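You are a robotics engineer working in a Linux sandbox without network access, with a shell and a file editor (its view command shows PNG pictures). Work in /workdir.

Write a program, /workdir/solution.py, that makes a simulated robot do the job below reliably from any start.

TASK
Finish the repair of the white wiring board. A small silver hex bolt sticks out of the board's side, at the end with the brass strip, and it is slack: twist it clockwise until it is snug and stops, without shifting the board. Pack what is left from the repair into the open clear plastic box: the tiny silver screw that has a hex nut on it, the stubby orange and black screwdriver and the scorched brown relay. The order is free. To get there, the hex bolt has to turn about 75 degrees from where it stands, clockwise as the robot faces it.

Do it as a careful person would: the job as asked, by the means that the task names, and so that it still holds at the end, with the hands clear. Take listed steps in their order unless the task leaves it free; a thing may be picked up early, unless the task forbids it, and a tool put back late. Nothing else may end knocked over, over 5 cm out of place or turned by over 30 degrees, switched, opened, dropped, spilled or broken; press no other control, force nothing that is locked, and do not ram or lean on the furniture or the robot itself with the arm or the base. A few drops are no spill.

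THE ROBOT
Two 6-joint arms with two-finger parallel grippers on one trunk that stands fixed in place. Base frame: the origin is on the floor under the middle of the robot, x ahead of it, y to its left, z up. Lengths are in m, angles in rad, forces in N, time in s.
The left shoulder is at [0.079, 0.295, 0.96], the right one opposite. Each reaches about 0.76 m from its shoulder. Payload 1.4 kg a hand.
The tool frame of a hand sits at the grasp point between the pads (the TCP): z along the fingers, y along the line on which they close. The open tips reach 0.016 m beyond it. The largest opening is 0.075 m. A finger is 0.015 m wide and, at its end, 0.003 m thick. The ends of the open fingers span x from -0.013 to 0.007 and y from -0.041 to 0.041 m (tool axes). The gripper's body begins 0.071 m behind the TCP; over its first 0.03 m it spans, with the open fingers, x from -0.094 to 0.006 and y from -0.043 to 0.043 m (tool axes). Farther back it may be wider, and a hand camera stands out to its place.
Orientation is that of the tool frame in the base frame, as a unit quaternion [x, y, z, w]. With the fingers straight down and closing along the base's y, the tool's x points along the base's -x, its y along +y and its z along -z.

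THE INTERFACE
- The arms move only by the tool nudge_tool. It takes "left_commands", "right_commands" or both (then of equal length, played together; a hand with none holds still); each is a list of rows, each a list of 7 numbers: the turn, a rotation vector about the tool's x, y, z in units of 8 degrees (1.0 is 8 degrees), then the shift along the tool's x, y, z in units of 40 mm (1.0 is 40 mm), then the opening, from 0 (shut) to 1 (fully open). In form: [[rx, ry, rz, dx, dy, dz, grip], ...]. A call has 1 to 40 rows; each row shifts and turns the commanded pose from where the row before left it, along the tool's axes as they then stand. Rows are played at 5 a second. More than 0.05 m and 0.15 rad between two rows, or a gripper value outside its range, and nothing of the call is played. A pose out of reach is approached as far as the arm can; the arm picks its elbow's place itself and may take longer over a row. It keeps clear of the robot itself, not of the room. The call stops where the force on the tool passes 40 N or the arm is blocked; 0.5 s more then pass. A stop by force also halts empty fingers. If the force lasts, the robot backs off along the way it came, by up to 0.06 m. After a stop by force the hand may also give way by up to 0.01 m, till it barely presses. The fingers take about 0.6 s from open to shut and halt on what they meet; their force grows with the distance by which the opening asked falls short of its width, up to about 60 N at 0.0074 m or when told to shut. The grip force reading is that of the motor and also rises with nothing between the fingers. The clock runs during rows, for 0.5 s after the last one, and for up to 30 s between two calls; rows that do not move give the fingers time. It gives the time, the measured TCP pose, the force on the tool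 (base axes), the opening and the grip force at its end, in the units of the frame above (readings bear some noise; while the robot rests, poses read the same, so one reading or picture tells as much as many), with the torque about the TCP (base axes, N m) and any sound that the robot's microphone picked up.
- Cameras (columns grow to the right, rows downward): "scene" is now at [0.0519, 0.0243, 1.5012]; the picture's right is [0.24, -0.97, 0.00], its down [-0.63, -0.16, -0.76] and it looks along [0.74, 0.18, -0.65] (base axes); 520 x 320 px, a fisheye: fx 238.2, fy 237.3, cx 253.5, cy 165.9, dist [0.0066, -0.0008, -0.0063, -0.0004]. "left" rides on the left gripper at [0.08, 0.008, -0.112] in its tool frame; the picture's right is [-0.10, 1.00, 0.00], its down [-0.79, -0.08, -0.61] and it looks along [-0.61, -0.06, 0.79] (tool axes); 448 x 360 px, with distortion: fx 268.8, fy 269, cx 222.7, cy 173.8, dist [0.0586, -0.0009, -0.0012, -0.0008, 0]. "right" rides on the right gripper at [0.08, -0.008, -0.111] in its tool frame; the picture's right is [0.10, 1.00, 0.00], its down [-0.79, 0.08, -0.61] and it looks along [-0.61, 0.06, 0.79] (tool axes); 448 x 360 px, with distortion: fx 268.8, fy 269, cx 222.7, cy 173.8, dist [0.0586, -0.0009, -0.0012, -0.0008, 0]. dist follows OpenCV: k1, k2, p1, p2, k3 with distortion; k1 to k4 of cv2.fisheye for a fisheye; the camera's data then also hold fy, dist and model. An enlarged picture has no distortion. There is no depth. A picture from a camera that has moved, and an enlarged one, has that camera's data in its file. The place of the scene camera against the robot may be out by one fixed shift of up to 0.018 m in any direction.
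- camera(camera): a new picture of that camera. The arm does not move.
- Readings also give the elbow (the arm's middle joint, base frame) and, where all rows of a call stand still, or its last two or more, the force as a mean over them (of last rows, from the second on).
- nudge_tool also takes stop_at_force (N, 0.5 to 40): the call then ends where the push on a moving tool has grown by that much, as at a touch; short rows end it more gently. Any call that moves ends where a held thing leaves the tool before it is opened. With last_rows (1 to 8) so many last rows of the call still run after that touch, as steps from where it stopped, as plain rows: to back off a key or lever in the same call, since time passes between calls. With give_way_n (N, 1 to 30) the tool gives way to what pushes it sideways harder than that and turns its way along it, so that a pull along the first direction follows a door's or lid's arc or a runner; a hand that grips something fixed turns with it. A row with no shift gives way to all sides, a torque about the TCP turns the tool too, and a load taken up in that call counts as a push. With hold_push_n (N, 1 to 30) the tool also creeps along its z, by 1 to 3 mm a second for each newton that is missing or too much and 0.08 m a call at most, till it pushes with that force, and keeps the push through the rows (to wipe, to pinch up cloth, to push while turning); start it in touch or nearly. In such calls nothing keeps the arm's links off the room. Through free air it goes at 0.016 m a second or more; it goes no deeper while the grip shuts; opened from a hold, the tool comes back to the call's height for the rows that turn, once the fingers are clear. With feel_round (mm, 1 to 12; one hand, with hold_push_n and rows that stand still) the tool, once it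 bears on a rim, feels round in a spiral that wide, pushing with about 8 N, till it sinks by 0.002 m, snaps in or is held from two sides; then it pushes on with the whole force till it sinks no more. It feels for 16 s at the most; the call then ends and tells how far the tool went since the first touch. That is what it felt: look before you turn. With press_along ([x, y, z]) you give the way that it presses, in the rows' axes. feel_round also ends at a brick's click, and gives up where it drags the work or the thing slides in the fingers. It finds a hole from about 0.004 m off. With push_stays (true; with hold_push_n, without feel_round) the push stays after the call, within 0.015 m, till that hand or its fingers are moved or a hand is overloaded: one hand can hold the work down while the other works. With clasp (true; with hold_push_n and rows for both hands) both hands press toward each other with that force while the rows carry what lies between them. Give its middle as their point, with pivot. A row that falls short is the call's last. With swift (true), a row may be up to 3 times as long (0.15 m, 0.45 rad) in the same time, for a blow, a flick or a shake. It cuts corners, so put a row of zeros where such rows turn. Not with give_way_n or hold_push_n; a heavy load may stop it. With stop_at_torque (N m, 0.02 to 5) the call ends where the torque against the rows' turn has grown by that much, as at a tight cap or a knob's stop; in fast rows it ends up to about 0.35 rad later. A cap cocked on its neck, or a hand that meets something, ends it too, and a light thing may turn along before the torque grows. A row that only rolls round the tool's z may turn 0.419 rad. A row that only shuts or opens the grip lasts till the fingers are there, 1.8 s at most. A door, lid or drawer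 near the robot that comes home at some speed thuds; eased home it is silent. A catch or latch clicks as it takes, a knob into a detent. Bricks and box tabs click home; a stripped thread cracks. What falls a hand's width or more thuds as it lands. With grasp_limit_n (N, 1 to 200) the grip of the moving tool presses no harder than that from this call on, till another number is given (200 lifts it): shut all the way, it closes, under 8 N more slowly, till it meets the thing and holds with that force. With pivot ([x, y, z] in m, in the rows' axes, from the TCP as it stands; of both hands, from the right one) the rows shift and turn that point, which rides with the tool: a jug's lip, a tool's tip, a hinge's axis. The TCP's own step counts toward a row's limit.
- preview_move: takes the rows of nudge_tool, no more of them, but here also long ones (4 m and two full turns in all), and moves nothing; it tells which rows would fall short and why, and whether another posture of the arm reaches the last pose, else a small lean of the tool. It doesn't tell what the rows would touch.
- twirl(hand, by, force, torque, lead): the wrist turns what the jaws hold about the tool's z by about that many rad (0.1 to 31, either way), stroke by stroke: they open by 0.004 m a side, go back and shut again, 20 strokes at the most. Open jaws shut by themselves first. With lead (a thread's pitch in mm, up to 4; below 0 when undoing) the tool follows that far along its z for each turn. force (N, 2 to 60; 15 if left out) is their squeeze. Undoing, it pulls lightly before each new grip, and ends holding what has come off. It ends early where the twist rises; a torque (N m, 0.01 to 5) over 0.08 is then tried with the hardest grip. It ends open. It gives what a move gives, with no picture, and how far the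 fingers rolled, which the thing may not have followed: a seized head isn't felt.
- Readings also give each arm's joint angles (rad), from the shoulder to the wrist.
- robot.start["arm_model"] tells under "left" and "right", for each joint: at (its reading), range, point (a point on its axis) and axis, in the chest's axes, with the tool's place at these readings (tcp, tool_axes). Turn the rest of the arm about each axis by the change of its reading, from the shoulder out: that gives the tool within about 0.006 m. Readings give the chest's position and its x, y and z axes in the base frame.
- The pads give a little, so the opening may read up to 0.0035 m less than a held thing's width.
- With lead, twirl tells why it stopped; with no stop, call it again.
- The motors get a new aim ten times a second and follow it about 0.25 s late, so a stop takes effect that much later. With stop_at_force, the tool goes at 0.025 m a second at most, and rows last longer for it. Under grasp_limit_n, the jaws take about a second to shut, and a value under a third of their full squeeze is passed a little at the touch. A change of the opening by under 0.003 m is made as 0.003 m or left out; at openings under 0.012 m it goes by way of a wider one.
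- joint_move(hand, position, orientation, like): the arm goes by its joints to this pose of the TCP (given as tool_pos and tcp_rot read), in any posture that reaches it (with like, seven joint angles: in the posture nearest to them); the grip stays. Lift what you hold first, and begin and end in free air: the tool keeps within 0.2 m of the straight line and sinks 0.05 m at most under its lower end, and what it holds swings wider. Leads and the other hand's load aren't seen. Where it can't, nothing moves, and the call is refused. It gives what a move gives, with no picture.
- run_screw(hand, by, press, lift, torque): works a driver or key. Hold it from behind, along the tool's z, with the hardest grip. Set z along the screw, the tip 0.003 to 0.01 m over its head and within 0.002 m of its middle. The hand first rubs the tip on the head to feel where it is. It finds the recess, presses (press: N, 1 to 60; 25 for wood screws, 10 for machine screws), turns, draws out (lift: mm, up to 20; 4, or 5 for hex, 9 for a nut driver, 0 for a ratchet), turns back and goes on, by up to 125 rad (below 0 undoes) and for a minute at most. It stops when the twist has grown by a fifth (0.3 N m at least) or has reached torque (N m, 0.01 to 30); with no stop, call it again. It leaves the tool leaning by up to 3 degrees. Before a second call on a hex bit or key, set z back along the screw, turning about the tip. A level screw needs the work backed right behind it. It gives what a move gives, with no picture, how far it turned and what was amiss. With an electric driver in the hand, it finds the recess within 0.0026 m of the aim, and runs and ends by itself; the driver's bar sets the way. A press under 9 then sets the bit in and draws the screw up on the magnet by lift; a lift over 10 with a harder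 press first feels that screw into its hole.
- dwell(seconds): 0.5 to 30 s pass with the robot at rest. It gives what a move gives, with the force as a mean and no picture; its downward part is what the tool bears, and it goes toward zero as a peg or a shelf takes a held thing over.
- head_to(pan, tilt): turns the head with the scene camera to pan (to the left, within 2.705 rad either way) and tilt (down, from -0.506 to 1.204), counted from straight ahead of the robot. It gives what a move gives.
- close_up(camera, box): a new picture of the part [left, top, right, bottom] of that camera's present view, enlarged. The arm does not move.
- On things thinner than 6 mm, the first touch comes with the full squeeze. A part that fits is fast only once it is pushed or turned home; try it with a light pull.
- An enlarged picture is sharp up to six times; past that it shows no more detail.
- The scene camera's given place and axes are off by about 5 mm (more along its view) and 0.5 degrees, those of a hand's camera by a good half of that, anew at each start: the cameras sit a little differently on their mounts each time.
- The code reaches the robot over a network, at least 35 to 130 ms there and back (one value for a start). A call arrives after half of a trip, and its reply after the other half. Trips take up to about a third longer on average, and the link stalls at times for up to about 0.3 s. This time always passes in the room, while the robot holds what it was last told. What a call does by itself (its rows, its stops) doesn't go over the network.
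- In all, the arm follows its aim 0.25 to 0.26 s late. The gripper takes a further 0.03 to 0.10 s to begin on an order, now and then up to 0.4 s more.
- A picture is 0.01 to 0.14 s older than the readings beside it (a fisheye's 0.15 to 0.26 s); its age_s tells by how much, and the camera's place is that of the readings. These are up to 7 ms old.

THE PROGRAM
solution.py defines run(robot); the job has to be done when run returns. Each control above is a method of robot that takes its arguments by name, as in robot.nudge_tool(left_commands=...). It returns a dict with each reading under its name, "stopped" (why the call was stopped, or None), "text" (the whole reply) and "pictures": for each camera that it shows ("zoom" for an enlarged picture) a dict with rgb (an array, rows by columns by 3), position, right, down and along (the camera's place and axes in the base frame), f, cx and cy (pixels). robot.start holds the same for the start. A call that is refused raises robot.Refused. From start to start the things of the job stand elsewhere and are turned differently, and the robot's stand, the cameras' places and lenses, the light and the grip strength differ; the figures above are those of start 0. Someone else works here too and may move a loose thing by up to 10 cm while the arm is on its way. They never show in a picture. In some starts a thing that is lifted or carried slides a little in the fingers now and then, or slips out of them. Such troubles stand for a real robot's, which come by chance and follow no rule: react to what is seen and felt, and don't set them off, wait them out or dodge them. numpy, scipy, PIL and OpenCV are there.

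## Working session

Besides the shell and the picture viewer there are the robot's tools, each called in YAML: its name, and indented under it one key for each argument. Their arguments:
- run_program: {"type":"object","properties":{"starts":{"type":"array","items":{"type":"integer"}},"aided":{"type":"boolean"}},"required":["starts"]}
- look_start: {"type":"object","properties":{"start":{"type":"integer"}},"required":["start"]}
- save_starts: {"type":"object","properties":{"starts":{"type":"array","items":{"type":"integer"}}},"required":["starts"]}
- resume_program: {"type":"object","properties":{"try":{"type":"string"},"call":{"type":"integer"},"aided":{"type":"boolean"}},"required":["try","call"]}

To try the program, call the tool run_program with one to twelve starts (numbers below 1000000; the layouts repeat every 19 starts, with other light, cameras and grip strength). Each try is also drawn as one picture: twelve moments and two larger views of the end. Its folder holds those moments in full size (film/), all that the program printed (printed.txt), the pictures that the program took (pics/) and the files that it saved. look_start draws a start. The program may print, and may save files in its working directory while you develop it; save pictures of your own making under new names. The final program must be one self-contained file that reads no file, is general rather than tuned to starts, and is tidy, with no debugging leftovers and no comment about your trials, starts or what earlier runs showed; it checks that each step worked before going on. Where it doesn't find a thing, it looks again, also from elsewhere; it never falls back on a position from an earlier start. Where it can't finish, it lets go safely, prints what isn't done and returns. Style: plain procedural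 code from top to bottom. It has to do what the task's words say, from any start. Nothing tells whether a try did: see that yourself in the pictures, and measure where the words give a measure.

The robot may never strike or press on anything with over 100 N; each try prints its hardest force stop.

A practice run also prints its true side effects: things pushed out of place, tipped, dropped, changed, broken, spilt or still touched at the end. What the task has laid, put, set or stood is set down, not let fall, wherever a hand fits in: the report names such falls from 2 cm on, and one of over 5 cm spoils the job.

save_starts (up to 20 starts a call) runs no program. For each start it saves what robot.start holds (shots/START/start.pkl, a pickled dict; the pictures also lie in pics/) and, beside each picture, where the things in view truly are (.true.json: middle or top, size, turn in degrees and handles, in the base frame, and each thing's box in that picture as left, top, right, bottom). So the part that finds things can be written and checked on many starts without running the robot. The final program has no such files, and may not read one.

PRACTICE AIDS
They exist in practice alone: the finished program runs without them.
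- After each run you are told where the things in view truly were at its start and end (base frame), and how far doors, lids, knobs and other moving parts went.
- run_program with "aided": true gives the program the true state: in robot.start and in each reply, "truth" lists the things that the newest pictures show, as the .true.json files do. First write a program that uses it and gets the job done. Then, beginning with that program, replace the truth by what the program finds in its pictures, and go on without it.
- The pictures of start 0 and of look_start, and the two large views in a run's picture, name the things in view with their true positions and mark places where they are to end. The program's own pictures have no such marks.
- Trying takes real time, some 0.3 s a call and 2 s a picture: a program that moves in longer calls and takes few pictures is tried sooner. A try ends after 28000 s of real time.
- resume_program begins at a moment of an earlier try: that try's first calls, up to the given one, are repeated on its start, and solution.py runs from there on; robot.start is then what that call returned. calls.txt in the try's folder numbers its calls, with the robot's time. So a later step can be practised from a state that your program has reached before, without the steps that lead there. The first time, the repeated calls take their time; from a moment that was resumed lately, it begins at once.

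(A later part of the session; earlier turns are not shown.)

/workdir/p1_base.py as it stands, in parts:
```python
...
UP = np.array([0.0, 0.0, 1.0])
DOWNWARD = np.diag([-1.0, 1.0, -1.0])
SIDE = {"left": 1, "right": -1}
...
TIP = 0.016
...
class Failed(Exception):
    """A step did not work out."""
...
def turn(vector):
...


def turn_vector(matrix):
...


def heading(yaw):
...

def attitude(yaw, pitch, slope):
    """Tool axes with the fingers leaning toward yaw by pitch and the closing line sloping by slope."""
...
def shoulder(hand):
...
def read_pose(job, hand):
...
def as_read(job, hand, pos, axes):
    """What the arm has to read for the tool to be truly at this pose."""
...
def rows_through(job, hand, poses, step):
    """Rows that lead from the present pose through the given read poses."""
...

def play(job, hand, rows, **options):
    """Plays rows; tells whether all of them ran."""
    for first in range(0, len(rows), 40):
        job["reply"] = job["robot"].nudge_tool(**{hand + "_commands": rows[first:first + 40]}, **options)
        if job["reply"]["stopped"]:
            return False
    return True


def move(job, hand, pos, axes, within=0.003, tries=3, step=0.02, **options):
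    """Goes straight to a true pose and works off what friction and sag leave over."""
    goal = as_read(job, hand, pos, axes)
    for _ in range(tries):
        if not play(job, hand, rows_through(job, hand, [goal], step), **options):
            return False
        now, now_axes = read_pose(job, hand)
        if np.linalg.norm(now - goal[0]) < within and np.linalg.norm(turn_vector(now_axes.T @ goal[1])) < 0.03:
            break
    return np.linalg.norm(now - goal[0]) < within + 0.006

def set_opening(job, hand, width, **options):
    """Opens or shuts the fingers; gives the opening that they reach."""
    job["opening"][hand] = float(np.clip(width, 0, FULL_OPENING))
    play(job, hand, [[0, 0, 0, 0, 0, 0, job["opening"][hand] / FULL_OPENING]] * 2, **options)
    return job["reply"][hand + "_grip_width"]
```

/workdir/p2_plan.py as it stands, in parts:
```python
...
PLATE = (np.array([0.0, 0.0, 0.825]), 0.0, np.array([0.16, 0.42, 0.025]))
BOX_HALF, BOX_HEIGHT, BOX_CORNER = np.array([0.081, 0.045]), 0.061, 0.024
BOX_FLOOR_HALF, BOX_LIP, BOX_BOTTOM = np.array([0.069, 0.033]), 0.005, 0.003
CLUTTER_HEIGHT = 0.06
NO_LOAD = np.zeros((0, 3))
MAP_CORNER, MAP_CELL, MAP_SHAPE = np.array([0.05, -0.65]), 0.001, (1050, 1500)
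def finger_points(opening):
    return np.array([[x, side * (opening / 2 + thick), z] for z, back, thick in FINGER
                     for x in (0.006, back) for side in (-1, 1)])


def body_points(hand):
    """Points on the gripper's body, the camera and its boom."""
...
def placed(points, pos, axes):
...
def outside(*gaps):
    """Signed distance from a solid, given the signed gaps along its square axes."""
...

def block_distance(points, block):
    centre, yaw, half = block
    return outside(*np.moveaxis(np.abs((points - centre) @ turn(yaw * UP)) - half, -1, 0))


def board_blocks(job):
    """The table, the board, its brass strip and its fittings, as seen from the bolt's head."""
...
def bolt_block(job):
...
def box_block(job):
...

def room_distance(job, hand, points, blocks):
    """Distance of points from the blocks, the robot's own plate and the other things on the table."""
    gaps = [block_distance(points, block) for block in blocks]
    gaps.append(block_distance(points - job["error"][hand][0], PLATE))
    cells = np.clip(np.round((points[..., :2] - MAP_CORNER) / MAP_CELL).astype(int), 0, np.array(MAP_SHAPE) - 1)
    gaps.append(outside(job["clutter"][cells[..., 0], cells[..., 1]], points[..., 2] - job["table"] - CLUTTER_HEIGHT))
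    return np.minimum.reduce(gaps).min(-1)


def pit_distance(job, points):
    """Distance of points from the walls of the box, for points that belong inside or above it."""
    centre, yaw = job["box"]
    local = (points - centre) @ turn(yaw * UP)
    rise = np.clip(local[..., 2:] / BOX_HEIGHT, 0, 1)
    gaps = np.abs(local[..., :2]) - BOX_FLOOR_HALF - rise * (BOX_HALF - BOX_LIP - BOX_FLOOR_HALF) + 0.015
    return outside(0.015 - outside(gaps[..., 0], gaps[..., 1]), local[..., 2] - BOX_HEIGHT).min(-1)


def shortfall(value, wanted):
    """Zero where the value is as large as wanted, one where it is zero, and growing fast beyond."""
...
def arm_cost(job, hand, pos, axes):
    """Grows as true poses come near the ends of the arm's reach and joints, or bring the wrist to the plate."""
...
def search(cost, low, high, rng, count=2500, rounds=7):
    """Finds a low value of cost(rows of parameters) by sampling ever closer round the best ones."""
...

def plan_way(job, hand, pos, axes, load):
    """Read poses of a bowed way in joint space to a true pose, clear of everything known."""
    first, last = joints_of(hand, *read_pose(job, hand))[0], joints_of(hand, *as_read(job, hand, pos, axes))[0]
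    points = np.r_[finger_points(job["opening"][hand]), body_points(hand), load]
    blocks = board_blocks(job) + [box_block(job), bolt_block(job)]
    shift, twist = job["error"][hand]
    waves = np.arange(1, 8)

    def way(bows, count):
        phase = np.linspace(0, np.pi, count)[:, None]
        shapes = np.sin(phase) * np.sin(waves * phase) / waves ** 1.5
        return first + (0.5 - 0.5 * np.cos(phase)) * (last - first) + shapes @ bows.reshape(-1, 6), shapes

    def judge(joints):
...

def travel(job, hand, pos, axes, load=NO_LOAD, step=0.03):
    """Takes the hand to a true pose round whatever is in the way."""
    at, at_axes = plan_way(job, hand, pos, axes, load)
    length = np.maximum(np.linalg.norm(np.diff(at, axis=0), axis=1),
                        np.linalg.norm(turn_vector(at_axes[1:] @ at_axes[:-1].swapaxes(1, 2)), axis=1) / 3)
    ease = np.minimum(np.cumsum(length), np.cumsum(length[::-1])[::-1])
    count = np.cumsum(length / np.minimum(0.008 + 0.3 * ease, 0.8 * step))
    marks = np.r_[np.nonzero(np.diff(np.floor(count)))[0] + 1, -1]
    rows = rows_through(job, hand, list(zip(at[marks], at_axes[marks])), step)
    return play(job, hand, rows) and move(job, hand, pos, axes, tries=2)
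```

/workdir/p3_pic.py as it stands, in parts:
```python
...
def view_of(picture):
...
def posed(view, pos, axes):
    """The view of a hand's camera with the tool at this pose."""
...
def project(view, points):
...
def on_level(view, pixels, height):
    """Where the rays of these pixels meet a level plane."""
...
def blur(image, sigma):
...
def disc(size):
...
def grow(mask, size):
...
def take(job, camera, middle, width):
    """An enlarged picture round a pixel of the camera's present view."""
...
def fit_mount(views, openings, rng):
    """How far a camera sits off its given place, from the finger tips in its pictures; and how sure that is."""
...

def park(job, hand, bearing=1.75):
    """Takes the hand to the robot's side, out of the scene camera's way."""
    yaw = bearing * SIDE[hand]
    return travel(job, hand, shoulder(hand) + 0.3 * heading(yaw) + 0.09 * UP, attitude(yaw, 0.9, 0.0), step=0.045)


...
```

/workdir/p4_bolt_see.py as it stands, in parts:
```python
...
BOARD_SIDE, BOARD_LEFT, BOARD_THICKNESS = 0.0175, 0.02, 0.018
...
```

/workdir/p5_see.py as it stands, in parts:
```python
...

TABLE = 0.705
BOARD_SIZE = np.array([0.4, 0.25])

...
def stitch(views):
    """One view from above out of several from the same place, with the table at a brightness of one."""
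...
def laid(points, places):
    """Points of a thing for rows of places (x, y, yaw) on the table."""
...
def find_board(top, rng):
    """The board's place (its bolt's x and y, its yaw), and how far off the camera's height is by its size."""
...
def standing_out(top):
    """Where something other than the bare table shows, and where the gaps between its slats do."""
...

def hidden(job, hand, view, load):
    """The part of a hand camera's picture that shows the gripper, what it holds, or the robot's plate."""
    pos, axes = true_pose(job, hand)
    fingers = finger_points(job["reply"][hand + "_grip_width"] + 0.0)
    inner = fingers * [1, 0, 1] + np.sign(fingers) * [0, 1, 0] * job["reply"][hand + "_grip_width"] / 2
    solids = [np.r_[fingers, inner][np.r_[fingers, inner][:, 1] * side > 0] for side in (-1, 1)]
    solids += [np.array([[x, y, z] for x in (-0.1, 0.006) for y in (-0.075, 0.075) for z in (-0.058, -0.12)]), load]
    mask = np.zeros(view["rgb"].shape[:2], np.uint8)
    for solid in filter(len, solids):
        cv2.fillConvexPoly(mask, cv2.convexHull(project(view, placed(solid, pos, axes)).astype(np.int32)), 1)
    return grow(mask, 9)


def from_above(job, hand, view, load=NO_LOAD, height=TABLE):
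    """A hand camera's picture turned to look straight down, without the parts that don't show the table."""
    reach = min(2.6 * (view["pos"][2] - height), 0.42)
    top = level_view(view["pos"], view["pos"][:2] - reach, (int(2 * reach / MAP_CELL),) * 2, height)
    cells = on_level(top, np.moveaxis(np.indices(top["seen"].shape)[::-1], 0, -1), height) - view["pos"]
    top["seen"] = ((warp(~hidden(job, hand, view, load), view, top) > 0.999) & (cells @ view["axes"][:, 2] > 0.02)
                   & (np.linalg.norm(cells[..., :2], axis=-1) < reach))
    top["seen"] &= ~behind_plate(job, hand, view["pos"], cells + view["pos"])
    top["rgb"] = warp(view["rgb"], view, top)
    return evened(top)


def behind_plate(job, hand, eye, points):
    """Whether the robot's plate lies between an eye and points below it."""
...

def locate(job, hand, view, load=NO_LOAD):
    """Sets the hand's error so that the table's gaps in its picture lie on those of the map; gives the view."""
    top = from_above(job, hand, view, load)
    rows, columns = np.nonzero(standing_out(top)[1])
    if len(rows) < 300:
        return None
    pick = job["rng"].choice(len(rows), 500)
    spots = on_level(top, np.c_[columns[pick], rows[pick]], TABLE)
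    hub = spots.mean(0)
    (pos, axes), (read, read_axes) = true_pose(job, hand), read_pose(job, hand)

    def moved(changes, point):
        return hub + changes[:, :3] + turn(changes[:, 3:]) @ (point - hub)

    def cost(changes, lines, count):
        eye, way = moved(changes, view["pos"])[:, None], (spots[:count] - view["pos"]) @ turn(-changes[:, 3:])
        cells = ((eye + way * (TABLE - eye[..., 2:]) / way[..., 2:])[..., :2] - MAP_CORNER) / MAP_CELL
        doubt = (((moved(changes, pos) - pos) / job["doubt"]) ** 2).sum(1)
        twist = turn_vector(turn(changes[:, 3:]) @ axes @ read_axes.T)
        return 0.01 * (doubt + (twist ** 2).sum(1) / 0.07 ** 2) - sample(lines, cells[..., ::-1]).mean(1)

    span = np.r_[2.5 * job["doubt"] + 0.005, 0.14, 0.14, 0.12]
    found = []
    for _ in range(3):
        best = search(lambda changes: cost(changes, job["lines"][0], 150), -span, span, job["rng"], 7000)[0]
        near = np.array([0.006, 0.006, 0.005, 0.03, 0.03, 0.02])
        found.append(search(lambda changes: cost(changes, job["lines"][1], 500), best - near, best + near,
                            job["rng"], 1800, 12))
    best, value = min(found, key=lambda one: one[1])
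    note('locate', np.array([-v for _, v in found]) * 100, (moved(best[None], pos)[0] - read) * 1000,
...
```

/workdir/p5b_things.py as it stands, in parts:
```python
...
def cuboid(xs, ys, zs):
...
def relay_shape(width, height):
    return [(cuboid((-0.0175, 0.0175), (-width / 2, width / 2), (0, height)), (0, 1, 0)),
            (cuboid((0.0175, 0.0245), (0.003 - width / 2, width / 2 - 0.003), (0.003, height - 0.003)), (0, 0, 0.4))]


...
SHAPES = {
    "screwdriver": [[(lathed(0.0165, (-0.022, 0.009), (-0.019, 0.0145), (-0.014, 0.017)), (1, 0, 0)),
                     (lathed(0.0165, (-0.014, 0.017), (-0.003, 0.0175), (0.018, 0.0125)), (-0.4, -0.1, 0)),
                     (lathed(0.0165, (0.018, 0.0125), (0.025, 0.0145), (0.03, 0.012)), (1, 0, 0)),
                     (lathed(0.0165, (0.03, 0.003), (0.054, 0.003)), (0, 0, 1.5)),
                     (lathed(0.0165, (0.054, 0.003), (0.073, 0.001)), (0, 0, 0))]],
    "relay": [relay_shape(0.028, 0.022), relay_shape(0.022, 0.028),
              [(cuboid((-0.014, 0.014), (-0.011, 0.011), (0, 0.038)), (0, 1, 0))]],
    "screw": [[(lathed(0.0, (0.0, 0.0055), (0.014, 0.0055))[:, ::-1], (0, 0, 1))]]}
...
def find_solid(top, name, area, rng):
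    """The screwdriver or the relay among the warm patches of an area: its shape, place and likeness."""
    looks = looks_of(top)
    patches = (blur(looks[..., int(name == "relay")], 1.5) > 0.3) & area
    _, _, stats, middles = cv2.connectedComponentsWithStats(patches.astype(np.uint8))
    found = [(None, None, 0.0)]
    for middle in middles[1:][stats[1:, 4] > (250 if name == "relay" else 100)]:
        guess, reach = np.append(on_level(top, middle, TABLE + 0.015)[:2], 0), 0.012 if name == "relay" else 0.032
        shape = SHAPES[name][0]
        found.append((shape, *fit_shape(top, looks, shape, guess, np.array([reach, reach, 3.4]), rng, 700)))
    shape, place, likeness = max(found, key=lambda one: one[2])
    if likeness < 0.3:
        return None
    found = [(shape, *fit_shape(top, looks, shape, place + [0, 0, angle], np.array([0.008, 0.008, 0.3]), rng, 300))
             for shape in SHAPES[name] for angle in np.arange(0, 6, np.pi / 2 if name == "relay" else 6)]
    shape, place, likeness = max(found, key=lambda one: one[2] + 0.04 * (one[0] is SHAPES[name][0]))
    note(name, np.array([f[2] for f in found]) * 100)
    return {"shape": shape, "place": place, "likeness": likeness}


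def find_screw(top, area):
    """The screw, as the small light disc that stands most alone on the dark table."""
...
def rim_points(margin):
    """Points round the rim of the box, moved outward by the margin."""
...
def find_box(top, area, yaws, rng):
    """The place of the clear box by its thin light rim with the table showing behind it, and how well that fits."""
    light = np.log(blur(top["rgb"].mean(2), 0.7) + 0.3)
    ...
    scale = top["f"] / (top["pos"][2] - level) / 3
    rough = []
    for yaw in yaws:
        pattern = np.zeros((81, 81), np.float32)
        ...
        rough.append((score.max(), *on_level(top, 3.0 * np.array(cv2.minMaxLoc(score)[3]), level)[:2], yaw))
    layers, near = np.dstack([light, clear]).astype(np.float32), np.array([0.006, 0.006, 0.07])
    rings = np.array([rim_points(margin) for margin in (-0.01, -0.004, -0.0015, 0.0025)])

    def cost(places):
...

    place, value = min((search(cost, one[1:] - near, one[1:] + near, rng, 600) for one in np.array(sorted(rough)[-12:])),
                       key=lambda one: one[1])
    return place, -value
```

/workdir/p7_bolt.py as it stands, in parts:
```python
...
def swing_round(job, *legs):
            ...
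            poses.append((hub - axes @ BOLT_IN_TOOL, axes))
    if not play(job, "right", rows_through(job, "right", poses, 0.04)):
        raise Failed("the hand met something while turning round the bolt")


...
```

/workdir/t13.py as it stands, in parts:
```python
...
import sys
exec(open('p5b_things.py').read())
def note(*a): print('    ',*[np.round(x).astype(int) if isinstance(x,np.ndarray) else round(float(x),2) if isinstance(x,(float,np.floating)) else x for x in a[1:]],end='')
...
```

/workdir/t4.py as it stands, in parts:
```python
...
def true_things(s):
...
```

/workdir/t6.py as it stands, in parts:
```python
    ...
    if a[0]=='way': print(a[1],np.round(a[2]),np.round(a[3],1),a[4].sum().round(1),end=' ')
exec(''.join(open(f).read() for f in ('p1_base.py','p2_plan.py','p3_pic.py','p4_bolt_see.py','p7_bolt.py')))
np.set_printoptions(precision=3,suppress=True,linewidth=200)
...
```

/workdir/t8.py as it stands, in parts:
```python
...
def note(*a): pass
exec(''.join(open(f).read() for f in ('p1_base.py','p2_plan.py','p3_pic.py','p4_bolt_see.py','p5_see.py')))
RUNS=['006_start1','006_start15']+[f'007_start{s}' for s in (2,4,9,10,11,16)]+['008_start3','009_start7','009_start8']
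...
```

View /workdir/v/b.png

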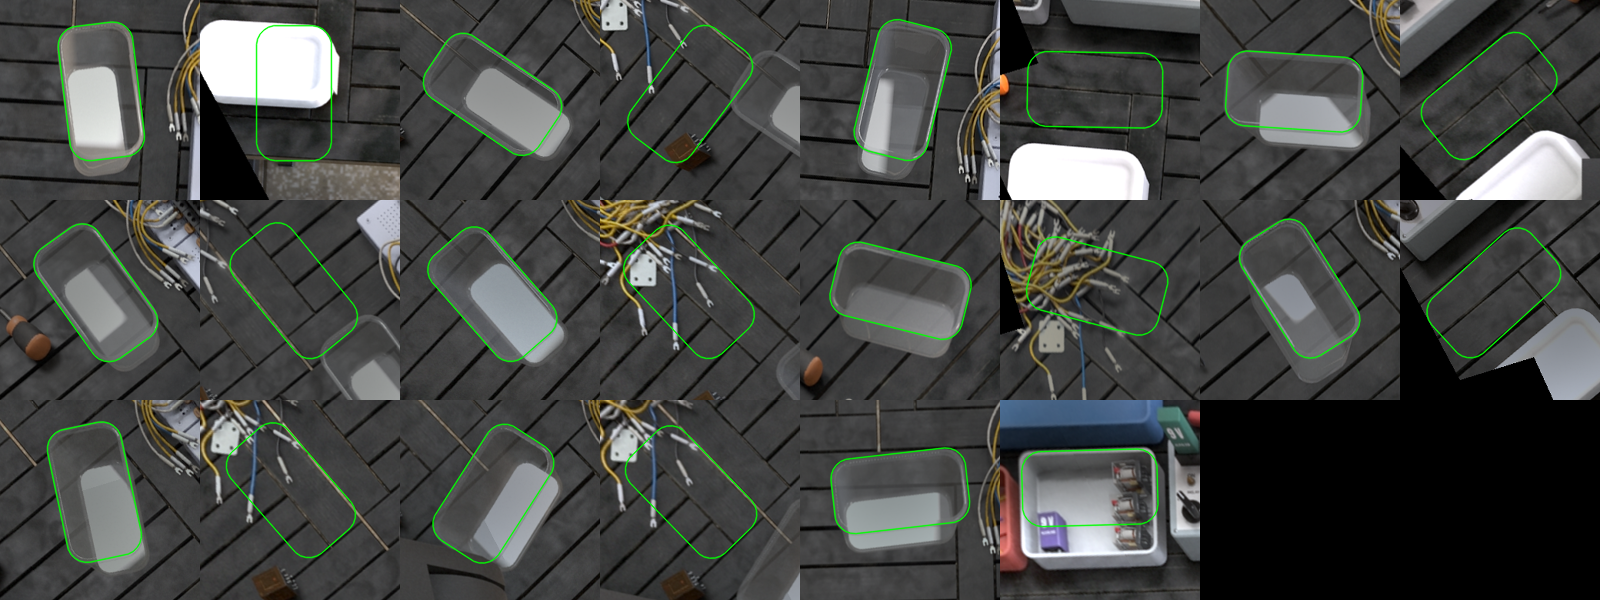

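```bash
cd /workdir && python3 - <<'EOF'
s=open('p5b_things.py').read()
a=s.index("    rough = []\n");b=s.index("    layers, near =")
s=s[:a]+'''    scores = []
    for yaw in yaws:
        pattern = np.zeros((81, 81), np.float32)
        for margin, weight in ((-0.012, -0.5), (-0.002, 1.0), (0.007, -0.7)):
            cells = np.round(40 + scale * rim_points(margin) @ turn(-yaw * UP)).astype(int)
            pattern[cells[:, 0], cells[:, 1]] = weight
        scores.append(np.where(area[::3, ::3], cv2.filter2D(coarse, -1, pattern), -99))
    best = np.max(scores, 0)
    peaks = np.argwhere((best == cv2.dilate(best, disc(11))) & (best > -99))
    peaks = peaks[np.argsort(-best[tuple(peaks.T)])[:12]]
    rough = np.c_[on_level(top, 3.0 * peaks[:, ::-1], level)[:, :2], yaws[np.argmax(scores, 0)[tuple(peaks.T)]]]
'''+s[b:]
a=s.index("    place, value = min((search(cost, one[1:]")
s=s[:a]+'''    place, value = min((search(cost, one - near, one + near, rng, 600) for one in rough), key=lambda one: one[1],
                       default=(None, 0.0))
    return place, -value
'''
s=s.replace('''    return [(cuboid((-0.0175, 0.0175), (-width / 2, width / 2), (0, height)), (0, 1, 0)),''','''    return [(cuboid((-0.0175, 0, 0.0175), (-width / 2, 0, width / 2), (0, height)), (0, 1, 0)),''')
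s=s.replace("cuboid((-0.014, 0.014), (-0.011, 0.011), (0, 0.038))","cuboid((-0.014, 0, 0.014), (-0.011, 0.011), (0, 0.038))")
s=s.replace("    if likeness < 0.3:\n","    if likeness < 0.42:\n")
s+='''

# ---------------------------------------------------------------- the survey

def spots_of(top, height=TABLE):
    """Where each cell of a view from above lies on a level plane."""
    return on_level(top, np.moveaxis(np.indices(top["seen"].shape)[::-1], 0, -1), height)


def covered(top, solids):
    """The cells of a view that convex solids hide."""
    mask = np.zeros(top["seen"].shape, np.uint8)
    for solid in solids:
        cv2.fillConvexPoly(mask, cv2.convexHull(project(top, solid).astype(np.int32)), 1)
    return mask > 0


def corners_of(block):
    centre, yaw, half = block
    return centre + (half * cuboid((-1, 1), (-1, 1), (-1, 1))) @ turn(-yaw * UP)


def work_area(job, spots):
    """The part of the table beside the board that the left hand can get at."""
    head, yaw = job["board"]
    beside = ((spots - head) @ turn(yaw * UP))[..., :2].min(-1) > 0.03
    return beside & (np.linalg.norm((spots - shoulder("left"))[..., :2], axis=-1) < 0.78)


def in_box(job, thing):
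    return block_distance(np.append(thing["place"][:2], TABLE + 0.02), box_block(job)) < 0


def find_thing(job, top, name, area):
    """One of the three things in a view from above, leaving out what the others hide."""
    others = [block for other, thing in job["things"].items() if other != name for block in blocks_of(thing)]
    top = {**top, "seen": top["seen"] & ~covered(top, map(corners_of, others))}
    if name != "screw":
        return find_solid(top, name, area, job["rng"])
    return find_screw(top, area & ~covered(top, map(corners_of, board_blocks(job)[1:] + [box_block(job)])))


def survey(job):
    """Maps the table with the scene camera, and finds the board, the box, the things and all else that is on it."""
    views = [take(job, "scene", (x, y), 100) for y in (110, 200) for x in (130, 220, 310, 400)]
    if "eye lift" not in job:
        job["eye lift"] = find_board(stitch(views), job["rng"])[1]
    top = stitch([{**view, "pos": view["pos"] + job["eye lift"] * UP} for view in views])
    place = find_board(top, job["rng"])[0]
    job["board"] = np.append(place[:2], TABLE + BOARD_THICKNESS / 2), place[2]
    spots = spots_of(top)
    area = work_area(job, spots)
    place, likeness = find_box(top, area, np.arange(0, np.pi, 0.07), job["rng"])
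    note('survey', job["eye lift"] * 1000, np.r_[job["board"][0][:2] * 1000, np.degrees(job["board"][1])], 'box', place * [1000, 1000, 57.3], likeness)
    if likeness < 0.4:
        raise Failed("the clear box is not in the picture")
    job["box"], job["things"] = (np.append(place[:2], TABLE), place[2]), {}
    for name in SHAPES:
        thing = find_thing(job, top, name, area)
        if thing and (name != "screw" or thing["likeness"] > 0.22):
            job["things"][name] = thing
    note('things', *[x for n, t in job["things"].items() for x in (n, t["place"] * [1000, 1000, 57.3], t["likeness"])])
    note_survey(job, top)
    shaded = behind_plate(job, "left", top["pos"], spots) | ~top["seen"]
    known = covered(top, map(corners_of, known_blocks(job)[1:]))
    table = block_distance(spots - 0.02 * UP, board_blocks(job)[0]) < -0.01
    things, lines = standing_out(top)
    things &= table & ~grow(known, 21) & ~grow(shaded, 31)
    job["clutter"] = MAP_CELL * (ndimage.distance_transform_edt(~things) - ndimage.distance_transform_edt(things))
    job["bare"] = table & ~grow(known | shaded | things, 9)
    job["lines"] = [blur(lines & job["bare"], 4.5) * 3.2, blur(lines & job["bare"], 1.3) * 1.25]
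    job["unseen"] = spots[area & shaded & (spots[..., 0] > 0.07)][::50]
'''
open('p5b_things.py','w').write(s)

s=open('p5_see.py').read()
s=s.replace('''    cells = on_level(top, np.moveaxis(np.indices(top["seen"].shape)[::-1], 0, -1), height) - view["pos"]''','''    cells = spots_of(top, height) - view["pos"]''')
a=s.index("    rows, columns = np.nonzero(standing_out(top)[1])");b=s.index("    hub = spots.mean(0)")
s=s[:a]+'''    spots = spots_of(top)[standing_out(top)[1]][::3]
    spots = spots[job["bare"][map_cells(spots)]]
    if len(spots) < 100:
        return None
    spots = job["rng"].choice(spots, 500)
'''+s[b:]
s=s.replace('def locate(job, hand, view, load=NO_LOAD):','def locate(job, hand, view, doubt, load=NO_LOAD):')
s=s.replace('''        doubt = (((moved(changes, pos) - pos) / job["doubt"]) ** 2).sum(1)
''','''        jump = (((moved(changes, pos) - pos) / doubt) ** 2).sum(1)
''').replace("0.01 * (doubt + (twist","0.01 * (jump + (twist").replace('span = np.r_[2.5 * job["doubt"] + 0.005, 0.14, 0.14, 0.12]','span = np.r_[np.full(3, 2 * doubt + 0.005), 0.14, 0.14, 0.12]')
s=s.replace("TABLE = 0.705\n","")
open('p5_see.py','w').write(s)

s=open('p2_plan.py').read()
s=s.replace("CLUTTER_HEIGHT = 0.06\n","TABLE, CLUTTER_HEIGHT = 0.705, 0.06\n")
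s=s.replace("for x in (0.006, back) for side","for x in (0.006, back / 2, back) for side")
a=s.index("def room_distance");b=s.index("def pit_distance")
s=s[:a]+'''def blocks_of(thing):
    """A block round each part of a thing."""
    spans = [(points.min(0), points.max(0)) for points, _ in thing["shape"]]
    return [(laid((low + high)[None] / 2, thing["place"][None])[0, 0], thing["place"][2], (high - low) / 2)
            for low, high in spans]


def known_blocks(job, but=None):
    things = [block for name, thing in job["things"].items() if name != but for block in blocks_of(thing)]
    return board_blocks(job) + [bolt_block(job), box_block(job)] + things if "board" in job else []


def map_cells(points):
    cells = np.clip(np.round((points[..., :2] - MAP_CORNER) / MAP_CELL).astype(int), 0, np.array(MAP_SHAPE) - 1)
    return cells[..., 0], cells[..., 1]


def room_distance(job, hand, points, blocks):
    """Distance of points from the blocks, the robot's own plate and the other things on the table."""
    low, high = points.reshape(-1, 3).min(0), points.reshape(-1, 3).max(0)
    gaps = [block_distance(points, block) for block in blocks
            if np.linalg.norm(block[0] - np.clip(block[0], low, high)) < np.linalg.norm(block[2]) + 0.05]
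    gaps.append(block_distance(points - job["error"][hand][0], PLATE))
    beside = job["clutter"][map_cells(points)]
    gaps.append(outside(beside, points[..., 2] - TABLE - CLUTTER_HEIGHT - np.clip(-beside, 0, CLUTTER_HEIGHT)))
    return np.minimum.reduce(gaps).min(-1)


'''+s[b:]
s=s.replace("BOX_HEIGHT).min(-1)\n\n\ndef shortfall","BOX_HEIGHT)\n\n\ndef shortfall")
s=s.replace("    blocks = board_blocks(job) + [box_block(job), bolt_block(job)]\n","    blocks = known_blocks(job)\n")
s=s.replace('''def block_distance(points, block):
    centre, yaw, half = block
    return outside(*np.moveaxis(np.abs((points - centre) @ turn(yaw * UP)) - half, -1, 0))
''','''def block_distance(points, block):
    centre, yaw, half = block
    x, y, z = (points[..., i] - centre[i] for i in range(3))
    along, across = x * np.cos(yaw) + y * np.sin(yaw), y * np.cos(yaw) - x * np.sin(yaw)
    return outside(np.abs(along) - half[0], np.abs(across) - half[1], np.abs(z) - half[2])
''')
s=s.replace('''def plan_way(''','''def evolve(cost, bounds, rng):
    """Finds a low value of cost(rows of parameters) where there are many parameters."""
    found = optimize.differential_evolution(lambda columns: cost(columns.T), bounds, strategy="randtobest1bin",
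                                            maxiter=110, popsize=11, tol=0.003, recombination=0.85, seed=rng,
                                            polish=False, updating="deferred", vectorized=True)
    return found.x, found.fun


def plan_way(''')
open('p2_plan.py','w').write(s)

s=open('p3_pic.py').read()
a=s.index("def park(")
s=s[:a]+'''def park(job, hand):
    """Takes the hand to the robot's side, out of the scene camera's way."""
    yaw = 2.0 * SIDE[hand]
    travel(job, hand, shoulder(hand) + 0.33 * heading(yaw) + 0.03 * UP, attitude(yaw, 0.0, 0.0), job["load"][hand], 0.045)


def set_up_hand(job, hand):
    """Measures where a hand's camera sits against its finger tips, with the light room behind them."""
    start = job["robot"].start
    pos, axes = read_pose({"reply": start}, hand)
    eye = posed(view_of(start["pictures"][hand]), -axes.T @ pos, axes.T)
    for bearing in (0.2, 0.9, 1.6):
        yaw = bearing * SIDE[hand]
        travel(job, hand, shoulder(hand) + 0.38 * heading(yaw) + 0.1 * UP, attitude(yaw, 1.05, 0.0), step=0.045)
        views, openings = [], []
        for width in (0.07, 0.03):
            openings.append(set_opening(job, hand, width))
            views.append({**take(job, hand, (226, 150), 200), "pos": eye["pos"], "axes": eye["axes"]})
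        shift, sureness = fit_mount(views, openings, job["rng"])
        note('mount', hand, shift * 1000, sureness)
        if sureness > 0.6:
            job["eye"][hand] = {**eye, "pos": eye["pos"] + shift}
            return
    raise Failed("the %s camera does not show its finger tips" % hand)
'''
s=s.replace(', job["load"][hand], 0.045)',', step=0.045)')
open('p3_pic.py','w').write(s)
s=open('p2_plan.py').read()
s=s.replace("def plan_way(job, hand, pos, axes, load):","def plan_way(job, hand, pos, axes):").replace("body_points(hand), load]",'body_points(hand), job["load"][hand]]')
s=s.replace("def travel(job, hand, pos, axes, load=NO_LOAD, step=0.03):","def travel(job, hand, pos, axes, step=0.03):").replace("plan_way(job, hand, pos, axes, load)","plan_way(job, hand, pos, axes)")
s=s.replace("    return play(job, hand, rows) and move(job, hand, pos, axes, tries=2)\n","    play(job, hand, rows)\n    move(job, hand, pos, axes, tries=2)\n")
open('p2_plan.py','w').write(s)
s=open('p5_see.py').read()
s=s.replace("def hidden(job, hand, view, load):","def hidden(job, hand, view):").replace("(-0.058, -0.12)]), load]",'(-0.058, -0.12)]),\n               job["load"][hand]]')
s=s.replace("def from_above(job, hand, view, load=NO_LOAD, height=TABLE):","def from_above(job, hand, view, height=TABLE):").replace("hidden(job, hand, view, load)","hidden(job, hand, view)")
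s=s.replace("doubt, load=NO_LOAD):","doubt):").replace("from_above(job, hand, view, load)","from_above(job, hand, view)").replace("return grow(mask, 9)","return grow(mask, 13)")
open('p5_see.py','w').write(s)

s=open('p1_base.py').read()
a=s.index("def play(")
s=s[:a]+'''def play(job, hand, rows, **options):
    for first in range(0, len(rows), 40):
        job["reply"] = job["robot"].nudge_tool(**{hand + "_commands": rows[first:first + 40]}, **options)
        if job["reply"]["stopped"]:
            raise Failed("the %s hand was stopped: %s" % (hand, job["reply"]["stopped"]))


def move(job, hand, pos, axes, within=0.003, tries=3, step=0.02):
    """Goes straight to a true pose and works off what friction and sag leave over."""
    goal = as_read(job, hand, pos, axes)
    for _ in range(tries):
        play(job, hand, rows_through(job, hand, [goal], step))
        now, now_axes = read_pose(job, hand)
        if np.linalg.norm(now - goal[0]) < within and np.linalg.norm(turn_vector(now_axes.T @ goal[1])) < 0.03:
            break


'''+s[s.index("def set_opening"):]
open('p1_base.py','w').write(s)
s=open('p7_bolt.py').read()
s=s.replace('''    if not play(job, "right", rows_through(job, "right", poses, 0.04)):
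        raise Failed("the hand met something while turning round the bolt")
''','''    play(job, "right", rows_through(job, "right", poses, 0.04))
''')
open('p7_bolt.py','w').write(s)
EOF
cat > p6_pack.py <<'EOF'


# ---------------------------------------------------------------- planning a grasp and a release

# The point to grip, how far inside the pads' edges it has to lie, the quarter turns at which the fingers may
# close, how far off these and how far off level they may be, and the widths that show that the thing is held.
GRIPS = {"screwdriver": {"point": (-0.005, 0, 0.0165), "margin": 0.008, "quarters": (0, 2), "skew": 0.2,
                         "slope": 0.45, "widths": (0.02, 0.042)},
         "relay": {"point": (0, 0, 0.012), "margin": 0.005, "quarters": (0, 1, 2, 3), "skew": 0.2, "slope": 0.2,
                   "widths": (0.017, 0.048)},
         "screw": {"point": (0, 0, 0.01), "margin": 0.005, "quarters": (0,), "skew": 3.2, "slope": 0.15,
                   "widths": (0.0015, 0.017)}}
SLACK, RELEASE_GAP = 0.018, 0.007
HIGH, LOW = 0.08, 0.035


def hand_points(opening):
    """Finger points for each of several openings."""
    points = finger_points(0.0)
    return points + np.sign(points) * [0, 0.5, 0] * np.asarray(opening)[..., None, None]


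def grasp_of(name, thing, rows):
    """Tool poses round a thing, its points in the tool once the fingers have shut, and its width between them."""
    quarter, skew, pitch, slope, x, z = rows.T
    yaw = thing["place"][2] + quarter * np.pi / 2
    axes = attitude(yaw + skew, pitch, slope)
    points = np.vstack([part[::len(part) // 19 * 2 + 1] for part, _ in thing["shape"]]) - GRIPS[name]["point"]
    arms = points @ turn(-thing["place"][2] * UP)
    across = (arms @ axes)[..., 1]
    load = arms @ (axes if name == "screw" else attitude(yaw, pitch, slope)) + np.c_[x, 0 * x, z][:, None]
    load[..., 1] -= (load[..., 1].max(1) + load[..., 1].min(1))[:, None] / 2
    middle = np.c_[-x, (across.max(1) + across.min(1)) / 2, -z]
    pos = laid(np.array([GRIPS[name]["point"]]), thing["place"][None])[0] + (axes @ middle[..., None])[..., 0]
    return pos, axes, load, np.ptp(across, axis=1)


def hover_over(job, pos, axes, lift, floor=TABLE):
    """A place above the given one from which the hand's camera has a good view down."""
    eye = pos + axes @ job["eye"]["left"]["pos"]
    return pos + UP * np.maximum(lift, floor + 0.075 + 0.55 * lift - eye[..., 2])[..., None]


def grasp_cost(job, name, rows):
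    grip, thing = GRIPS[name], job["things"][name]
    pos, axes, _, width = grasp_of(name, thing, rows)
    _, skew, pitch, slope, x, z = rows.T
    blocks, high = known_blocks(job, name), hover_over(job, pos, axes, HIGH)
    fingers = placed(hand_points(width + SLACK), pos, axes)
    total = 3 * shortfall(fingers[..., 2].min(1) - TABLE, 0.005)
    total += 2 * shortfall(room_distance(job, "left", fingers, blocks[1:]), 0.012)
    total += sum(3 * shortfall(gap, grip["margin"]) for gap in (0.006 - x, TIP - z, (x + 0.02 - z) / 1.4))
    for at, room in ((pos, 0.02), ((pos + high) / 2, 0.03), (high, 0.035)):
        gap = room_distance(job, "left", placed(body_points("left"), at, axes), blocks)
        total += shortfall(gap, room) + 3 * shortfall(gap, room / 2) + arm_cost(job, "left", at, axes) / 2
        total += 0.7 * behind_plate(job, "left", at + axes @ job["eye"]["left"]["pos"], pos)
    return total + 0.25 * pitch ** 2 + 0.3 * (slope / grip["slope"]) ** 2 + 0.3 * (skew / grip["skew"]) ** 2


def release_of(job, load, grip_axes, rows):
    """Tool poses that hold a load just above a spot of the box's floor, turned and tilted from how it lay."""
    x, y, gap, angle, nod, lean = rows.T
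    centre, yaw = job["box"]
    level = np.arctan2(-grip_axes[..., 0, 1], grip_axes[..., 1, 1])
    axes = attitude(yaw + angle, nod, lean) @ DOWNWARD @ turn(-level[..., None] * UP) @ grip_axes
    pos = centre + np.c_[x, y, BOX_BOTTOM + gap] @ turn(-yaw * UP)
    return pos - UP * (load @ np.swapaxes(axes, -1, -2))[..., 2].min(-1)[..., None], axes


def release_cost(job, name, load, grip_axes, rows):
    pos, axes = release_of(job, load, grip_axes, rows)
    x, y, gap, _, nod, lean = rows.T
    fingers = placed(hand_points(np.ptp(load[..., 1], axis=-1) + RELEASE_GAP), pos, axes)
    carried, body = placed(load, pos, axes), placed(body_points("left"), pos, axes)
    inside = np.concatenate([fingers, carried], 1)
    walls = pit_distance(job, inside).min(1)
    total = 2 * shortfall(walls, 0.012) + 3 * shortfall(walls, 0.005)
    total += 3 * shortfall(fingers[..., 2].min(1) - TABLE - BOX_BOTTOM, 0.006)
    walls = np.maximum(pit_distance(job, body), block_distance(body, box_block(job))).min(1)
    total += 2 * shortfall(walls, 0.014)
    blocks = [block for block in known_blocks(job, name) if block_distance(block[0], box_block(job)) > 0]
    total += 2 * shortfall(room_distance(job, "left", body, blocks), 0.025)
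    for thing in job["packed"].values():
        room = np.min([block_distance(inside, block) for block in blocks_of(out_of_box(job, thing))], 0).min(1)
        total += 0.3 * shortfall(room, 0.012) + 0.4 * shortfall(room, 0.004)
    total += arm_cost(job, "left", pos, axes) + arm_cost(job, "left", over_box(job, load, pos, axes), axes)
    lowest = (load @ np.swapaxes(grip_axes, -1, -2))[..., 2]
    fall = carried[..., 2].mean(1) - TABLE - BOX_BOTTOM - lowest.mean(-1) + lowest.min(-1)
    total += 0.15 * (fall / 0.008) ** 2 + 0.15 * (nod ** 2 + lean ** 2)
    return total + (0.0 if job["packed"] else 0.6 * shortfall(np.abs(x), 0.05))


def over_box(job, load, pos, axes):
    """The place above a release at which the load and the fingers are well clear of the rim."""
    lowest = np.minimum(placed(load, pos, axes)[..., 2].min(-1), pos[..., 2] - TIP)
    return hover_over(job, pos + UP * (TABLE + BOX_HEIGHT + 0.025 - lowest)[..., None], axes, 0.0, TABLE + BOX_HEIGHT)


def out_of_box(job, thing):
    """A thing whose place is kept relative to the box, with its place on the table."""
    centre, yaw = job["box"]
    return {**thing, "place": np.append((centre + turn(yaw * UP) @ thing["place"])[:2], thing["place"][2] + yaw)}


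def release_bounds(job):
    centre, yaw = job["box"]
    toward = centre - shoulder("left")
    ahead = np.arctan2(toward[1], toward[0]) - yaw
    return [(-0.06, 0.06), (-0.025, 0.025), (0.003, 0.03), (ahead - 2.2, ahead + 2.2), (-0.9, 0.9), (-0.6, 0.6)]


def plan_grasp(job, name):
    """The grasp that suits both the thing's place and the box, and its cost."""
    grip, thing = GRIPS[name], job["things"][name]

    def cost(rows):
        _, axes, load, _ = grasp_of(name, thing, rows[:, :6])
        return grasp_cost(job, name, rows[:, :6]) + release_cost(job, name, load, axes, rows[:, 6:])

    plans = []
    for quarter in grip["quarters"]:
        bounds = [(quarter, quarter), (-grip["skew"], grip["skew"]), (-0.7, 1.0), (-grip["slope"], grip["slope"]),
                  (-0.014, 0.003), (-0.006, 0.013)]
        if search(lambda rows: grasp_cost(job, name, rows), *np.transpose(bounds), job["rng"], 600)[1] < 8:
            plans.append(evolve(cost, bounds + release_bounds(job), job["rng"]))
    row, value = min(plans, key=lambda plan: plan[1], default=(np.zeros(12), np.inf))
    return row[None, :6], value


def plan_release(job, name, grip_axes):
    """Where and how to set the held thing down in the box."""
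    load = job["load"]["left"]
    row, value = min((evolve(lambda rows: release_cost(job, name, load, grip_axes, rows), release_bounds(job),
                             job["rng"]) for _ in range(3)), key=lambda plan: plan[1])
    note('release plan', row * [1000, 1000, 1000, 57.3, 57.3, 57.3], value)
    if value > 15:
        raise Failed("the hand cannot set the %s down in the box" % name)
    return row[None]
EOF
cat > t15.py <<'EOF'
import pickle,time,sys,json,glob
def note(*a): pass
exec(''.join(open(f).read() for f in ('p1_base.py','p2_plan.py','p3_pic.py','p4_bolt_see.py','p5_see.py','p5b_things.py','p6_pack.py','p7_bolt.py')))
np.set_printoptions(precision=3,suppress=True,linewidth=200)
from t4 import true_things
N={'screwdriver':'stubby screwdriver','relay':'scorched relay','screw':'spare screw with nut'}
EXTRA={10:{'screwdriver':(0.27,0.54,50),'screw':(0.16,0.46,0)},14:{'screwdriver':(0.22,0.6,10),'screw':(0.14,0.5,0)},15:{'screwdriver':(0.21,0.55,-65),'screw':(0.17,0.45,0)},9:{'screw':(0.215,0.39,0)}}
def mkjob(s,rng):
    T=true_things(s);b=T.get('hex bolt',{'axis':[-.7,-.7,0],'centre':[0.53,-0.2,0.714]});u=-np.array(b['axis']);yaw=np.arctan2(u[1],u[0]);H=np.array(b['centre'])-0.007*heading(yaw)
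    t=T['lidded parts box']
    job={'board':(H,yaw),'error':{h:(np.zeros(3),np.eye(3)) for h in SIDE},'clutter':np.full(MAP_SHAPE,1.0),'rng':rng,'opening':{'left':0.04,'right':0.04},'box':(np.array([*t['centre'][:2],0.705]),np.radians(t['yaw'])),'reply':{},'things':{},'packed':{},'load':{h:NO_LOAD for h in SIDE},'eye':{'left':{'pos':np.array([0.08,0.008,-0.112])}}}
    for n in N:
        t=T.get(N[n]);x,y,a=(*t['centre'][:2],t['yaw']) if t else EXTRA[s][n];a=np.radians(a+180*(n=='relay'))
        job['things'][n]={'shape':SHAPES[n][0],'place':np.r_[(np.array([x,y,0])-{'screwdriver':0.0255,'relay':0.0035}.get(n,0)*heading(a))[:2],a]}
    return job
def euler(A): return (Rotation.from_matrix(A@DOWNWARD).as_euler('ZXY',degrees=True)[[0,2,1]]*[1,-1,1]).round()
if __name__=='__main__':
  for s in map(int,sys.argv[1:]):
    job=mkjob(s,np.random.default_rng(s))
    for n in N:
        t=time.time();row,v=plan_grasp(job,n)
        if v>50: print(s,n,'no plan');continue
        th=job['things'][n];P,A,load,w=grasp_of(n,th,row);gc=grasp_cost(job,n,row)[0];job['load']['left']=load[0];del job['things'][n]
        r=plan_release(job,n,A[0]);Q,B=release_of(job,load[0],A[0],r)
        ins=np.concatenate([placed(hand_points(np.ptp(load[0,:,1])+RELEASE_GAP),Q,B),placed(load[0],Q,B)],1)
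        oth=min([block_distance(ins,b).min() for o in job['packed'].values() for b in blocks_of(out_of_box(job,o))],default=0.099)
        print(s,n[:6],'%.1f g%.1f r%.1f'%(v,gc,release_cost(job,n,load[0],A[0],r)[0]),'q%d'%row[0,0],euler(A[0]),(row[0,4:]*1000).round(),'tip %.0f cam %.0f'%(1000*(placed(hand_points(w+SLACK),P,A)[...,2].min()-TABLE),1000*(placed(body_points('left'),P,A)[...,2].min()-TABLE)),'|',(r[0,:3]*1000).round(),euler(B[0]),'wall %.0f oth %.0f'%(1000*pit_distance(job,ins).min(),1000*oth),'%.0fs'%(time.time()-t))
        M=B[0]@A[0].T;c=Q[0]+M@(np.r_[th['place'][:2],TABLE+.015]-P[0]);d=M@heading(th['place'][2])
        job['packed'][n]={'shape':th['shape'],'place':np.r_[((c-job['box'][0])@turn(job['box'][1]*UP))[:2],np.arctan2(d[1],d[0])-job['box'][1]]}
EOF
sed -i 's/np.append((centre + turn(yaw \* UP) @ thing\["place"\])\[:2\], thing\["place"\]\[2\] + yaw)/np.append(centre[:2], yaw) + turn(yaw * UP) @ thing["place"]/' p6_pack.py
export OMP_NUM_THREADS=1; (python3 t15.py 0 2 5 16 > /tmp/a.txt 2>&1 &) ; python3 t15.py 3 9 13 15; sleep 5; cat /tmp/a.txt
```

```text
3 screwd 0.2 g0.0 r0.2 q2 [-18.  -8.  -0.] [-2.  8.] tip 8 cam 85 | [-40.  -1.   3.] [ 6. 16.  3.] wall 10 oth 99 3s
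3 relay 0.1 g0.0 r0.1 q0 [-71.  13.   0.] [-2. 11.] tip 5 cam 93 | [24.  8.  3.] [102.  13.   0.] wall 12 oth 5 4s
3 screw 0.2 g0.0 r0.2 q0 [72.  3.  0.] [ 1. 11.] tip 5 cam 96 | [52. -2.  6.] [12. 11. -0.] wall 12 oth 6 1s
9 screwd 0.3 g0.1 r0.2 q0 [45. 19. -4.] [-1.  8.] tip 5 cam 90 | [45.  2.  6.] [36. -0. -2.] wall 10 oth 99 2s
9 relay 0.1 g0.0 r0.1 q1 [18. 11. -0.] [-2. 11.] tip 5 cam 94 | [-25. -12.   3.] [-55.  11.   0.] wall 12 oth 5 4s
9 screw 0.9 g0.1 r0.7 q0 [-47.  -8.  -1.] [-2. 11.] tip 5 cam 82 | [-12.   8.   8.] [-68.  38. -11.] wall 10 oth 4 2s
13 screwd 0.2 g0.0 r0.1 q0 [-36.  22.  -1.] [-2.  8.] tip 5 cam 84 | [-45.  -2.   3.] [38. -0. -2.] wall 10 oth 99 3s
13 relay 0.1 g0.0 r0.1 q1 [22. 11.  0.] [-2. 11.] tip 5 cam 95 | [25. 12.  3.] [-53.  11.   0.] wall 12 oth 5 4s
13 screw 0.5 g0.1 r0.4 q0 [93.  7.  0.] [ 1. 11.] tip 5 cam 95 | [ 40. -10.   3.] [-41.  38.   1.] wall 9 oth 4 2s
15 screwd 0.2 g0.0 r0.2 q2 [115.  -9.  -1.] [-2.  8.] tip 8 cam 83 | [-40.  -1.   3.] [51. 15.  2.] wall 11 oth 99 3s
15 relay 0.2 g0.0 r0.2 q1 [29. 13. -0.] [ 1. 11.] tip 6 cam 95 | [26. -0.  3.] [-41.  22.   2.] wall 11 oth 6 4s
15 screw 0.5 g0.1 r0.4 q0 [ 5. -9. -0.] [ 1. 12.] tip 5 cam 80 | [54. -6.  6.] [56. -2. -1.] wall 10 oth 3 2s
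0 screwd 0.8 g0.2 r0.6 q2 [47. 26. -4.] [-1.  9.] tip 5 cam 76 | [-36.  -1.   6.] [ 37.  47. -11.] wall 7 oth 99 3s
0 relay 0.4 g0.2 r0.3 q1 [-22.  45.  -0.] [ 1. 11.] tip 5 cam 31 | [26. -6.  3.] [-67.  27.  -2.] wall 11 oth 5 2s
0 screw 0.5 g0.0 r0.5 q0 [59.  3. -0.] [ 1. 11.] tip 5 cam 96 | [57.  7.  8.] [ 23.   6. -15.] wall 10 oth 3 2s
2 screwd 2.1 g0.8 r1.2 q2 [30. 44. -6.] [0. 9.] tip 4 cam 34 | [-21.   1.  16.] [-34.  56.  16.] wall 6 oth 99 3s
2 relay 2.8 g0.7 r2.0 q1 [-24.  51.  -0.] [ 1. 11.] tip 5 cam 13 | [37.  0. 22.] [-30.  41.   5.] wall 6 oth 9 2s
2 screw 1.6 g0.1 r1.5 q0 [-63.  14.   0.] [ 1. 11.] tip 4 cam 93 | [22. 10. 17.] [-74.  46.   8.] wall 8 oth 3 1s
5 screwd 0.7 g0.2 r0.5 q2 [-78.  21.   5.] [-1.  9.] tip 5 cam 88 | [-39.  -2.  13.] [-83.  38.  13.] wall 9 oth 99 3s
5 relay 0.4 g0.2 r0.2 q1 [-20.  46.   0.] [ 1. 11.] tip 5 cam 29 | [26.  4.  3.] [21. 28.  2.] wall 11 oth 7 2s
5 screw 0.5 g0.0 r0.5 q0 [-73.   7.   0.] [ 1. 11.] tip 5 cam 95 | [7. 4. 7.] [-78.  32.   3.] wall 12 oth 4 2s
16 screwd 1.9 g0.4 r1.5 q2 [36. 37. -5.] [-1.  9.] tip 5 cam 50 | [29. -5. 15.] [ 5. 59.  5.] wall 6 oth 99 3s
16 relay 1.2 g0.2 r1.0 q1 [20. 49.  0.] [ 1. 11.] tip 5 cam 20 | [-23.  -6.  14.] [-57.  46.   5.] wall 8 oth 3 4s
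16 screw 1.6 g0.0 r1.4 q0 [-117.    3.   -0.] [ 1. 11.] tip 5 cam 96 | [-41.  -8.  19.] [-56.  49.  -3.] wall 11 oth 3 1s
```

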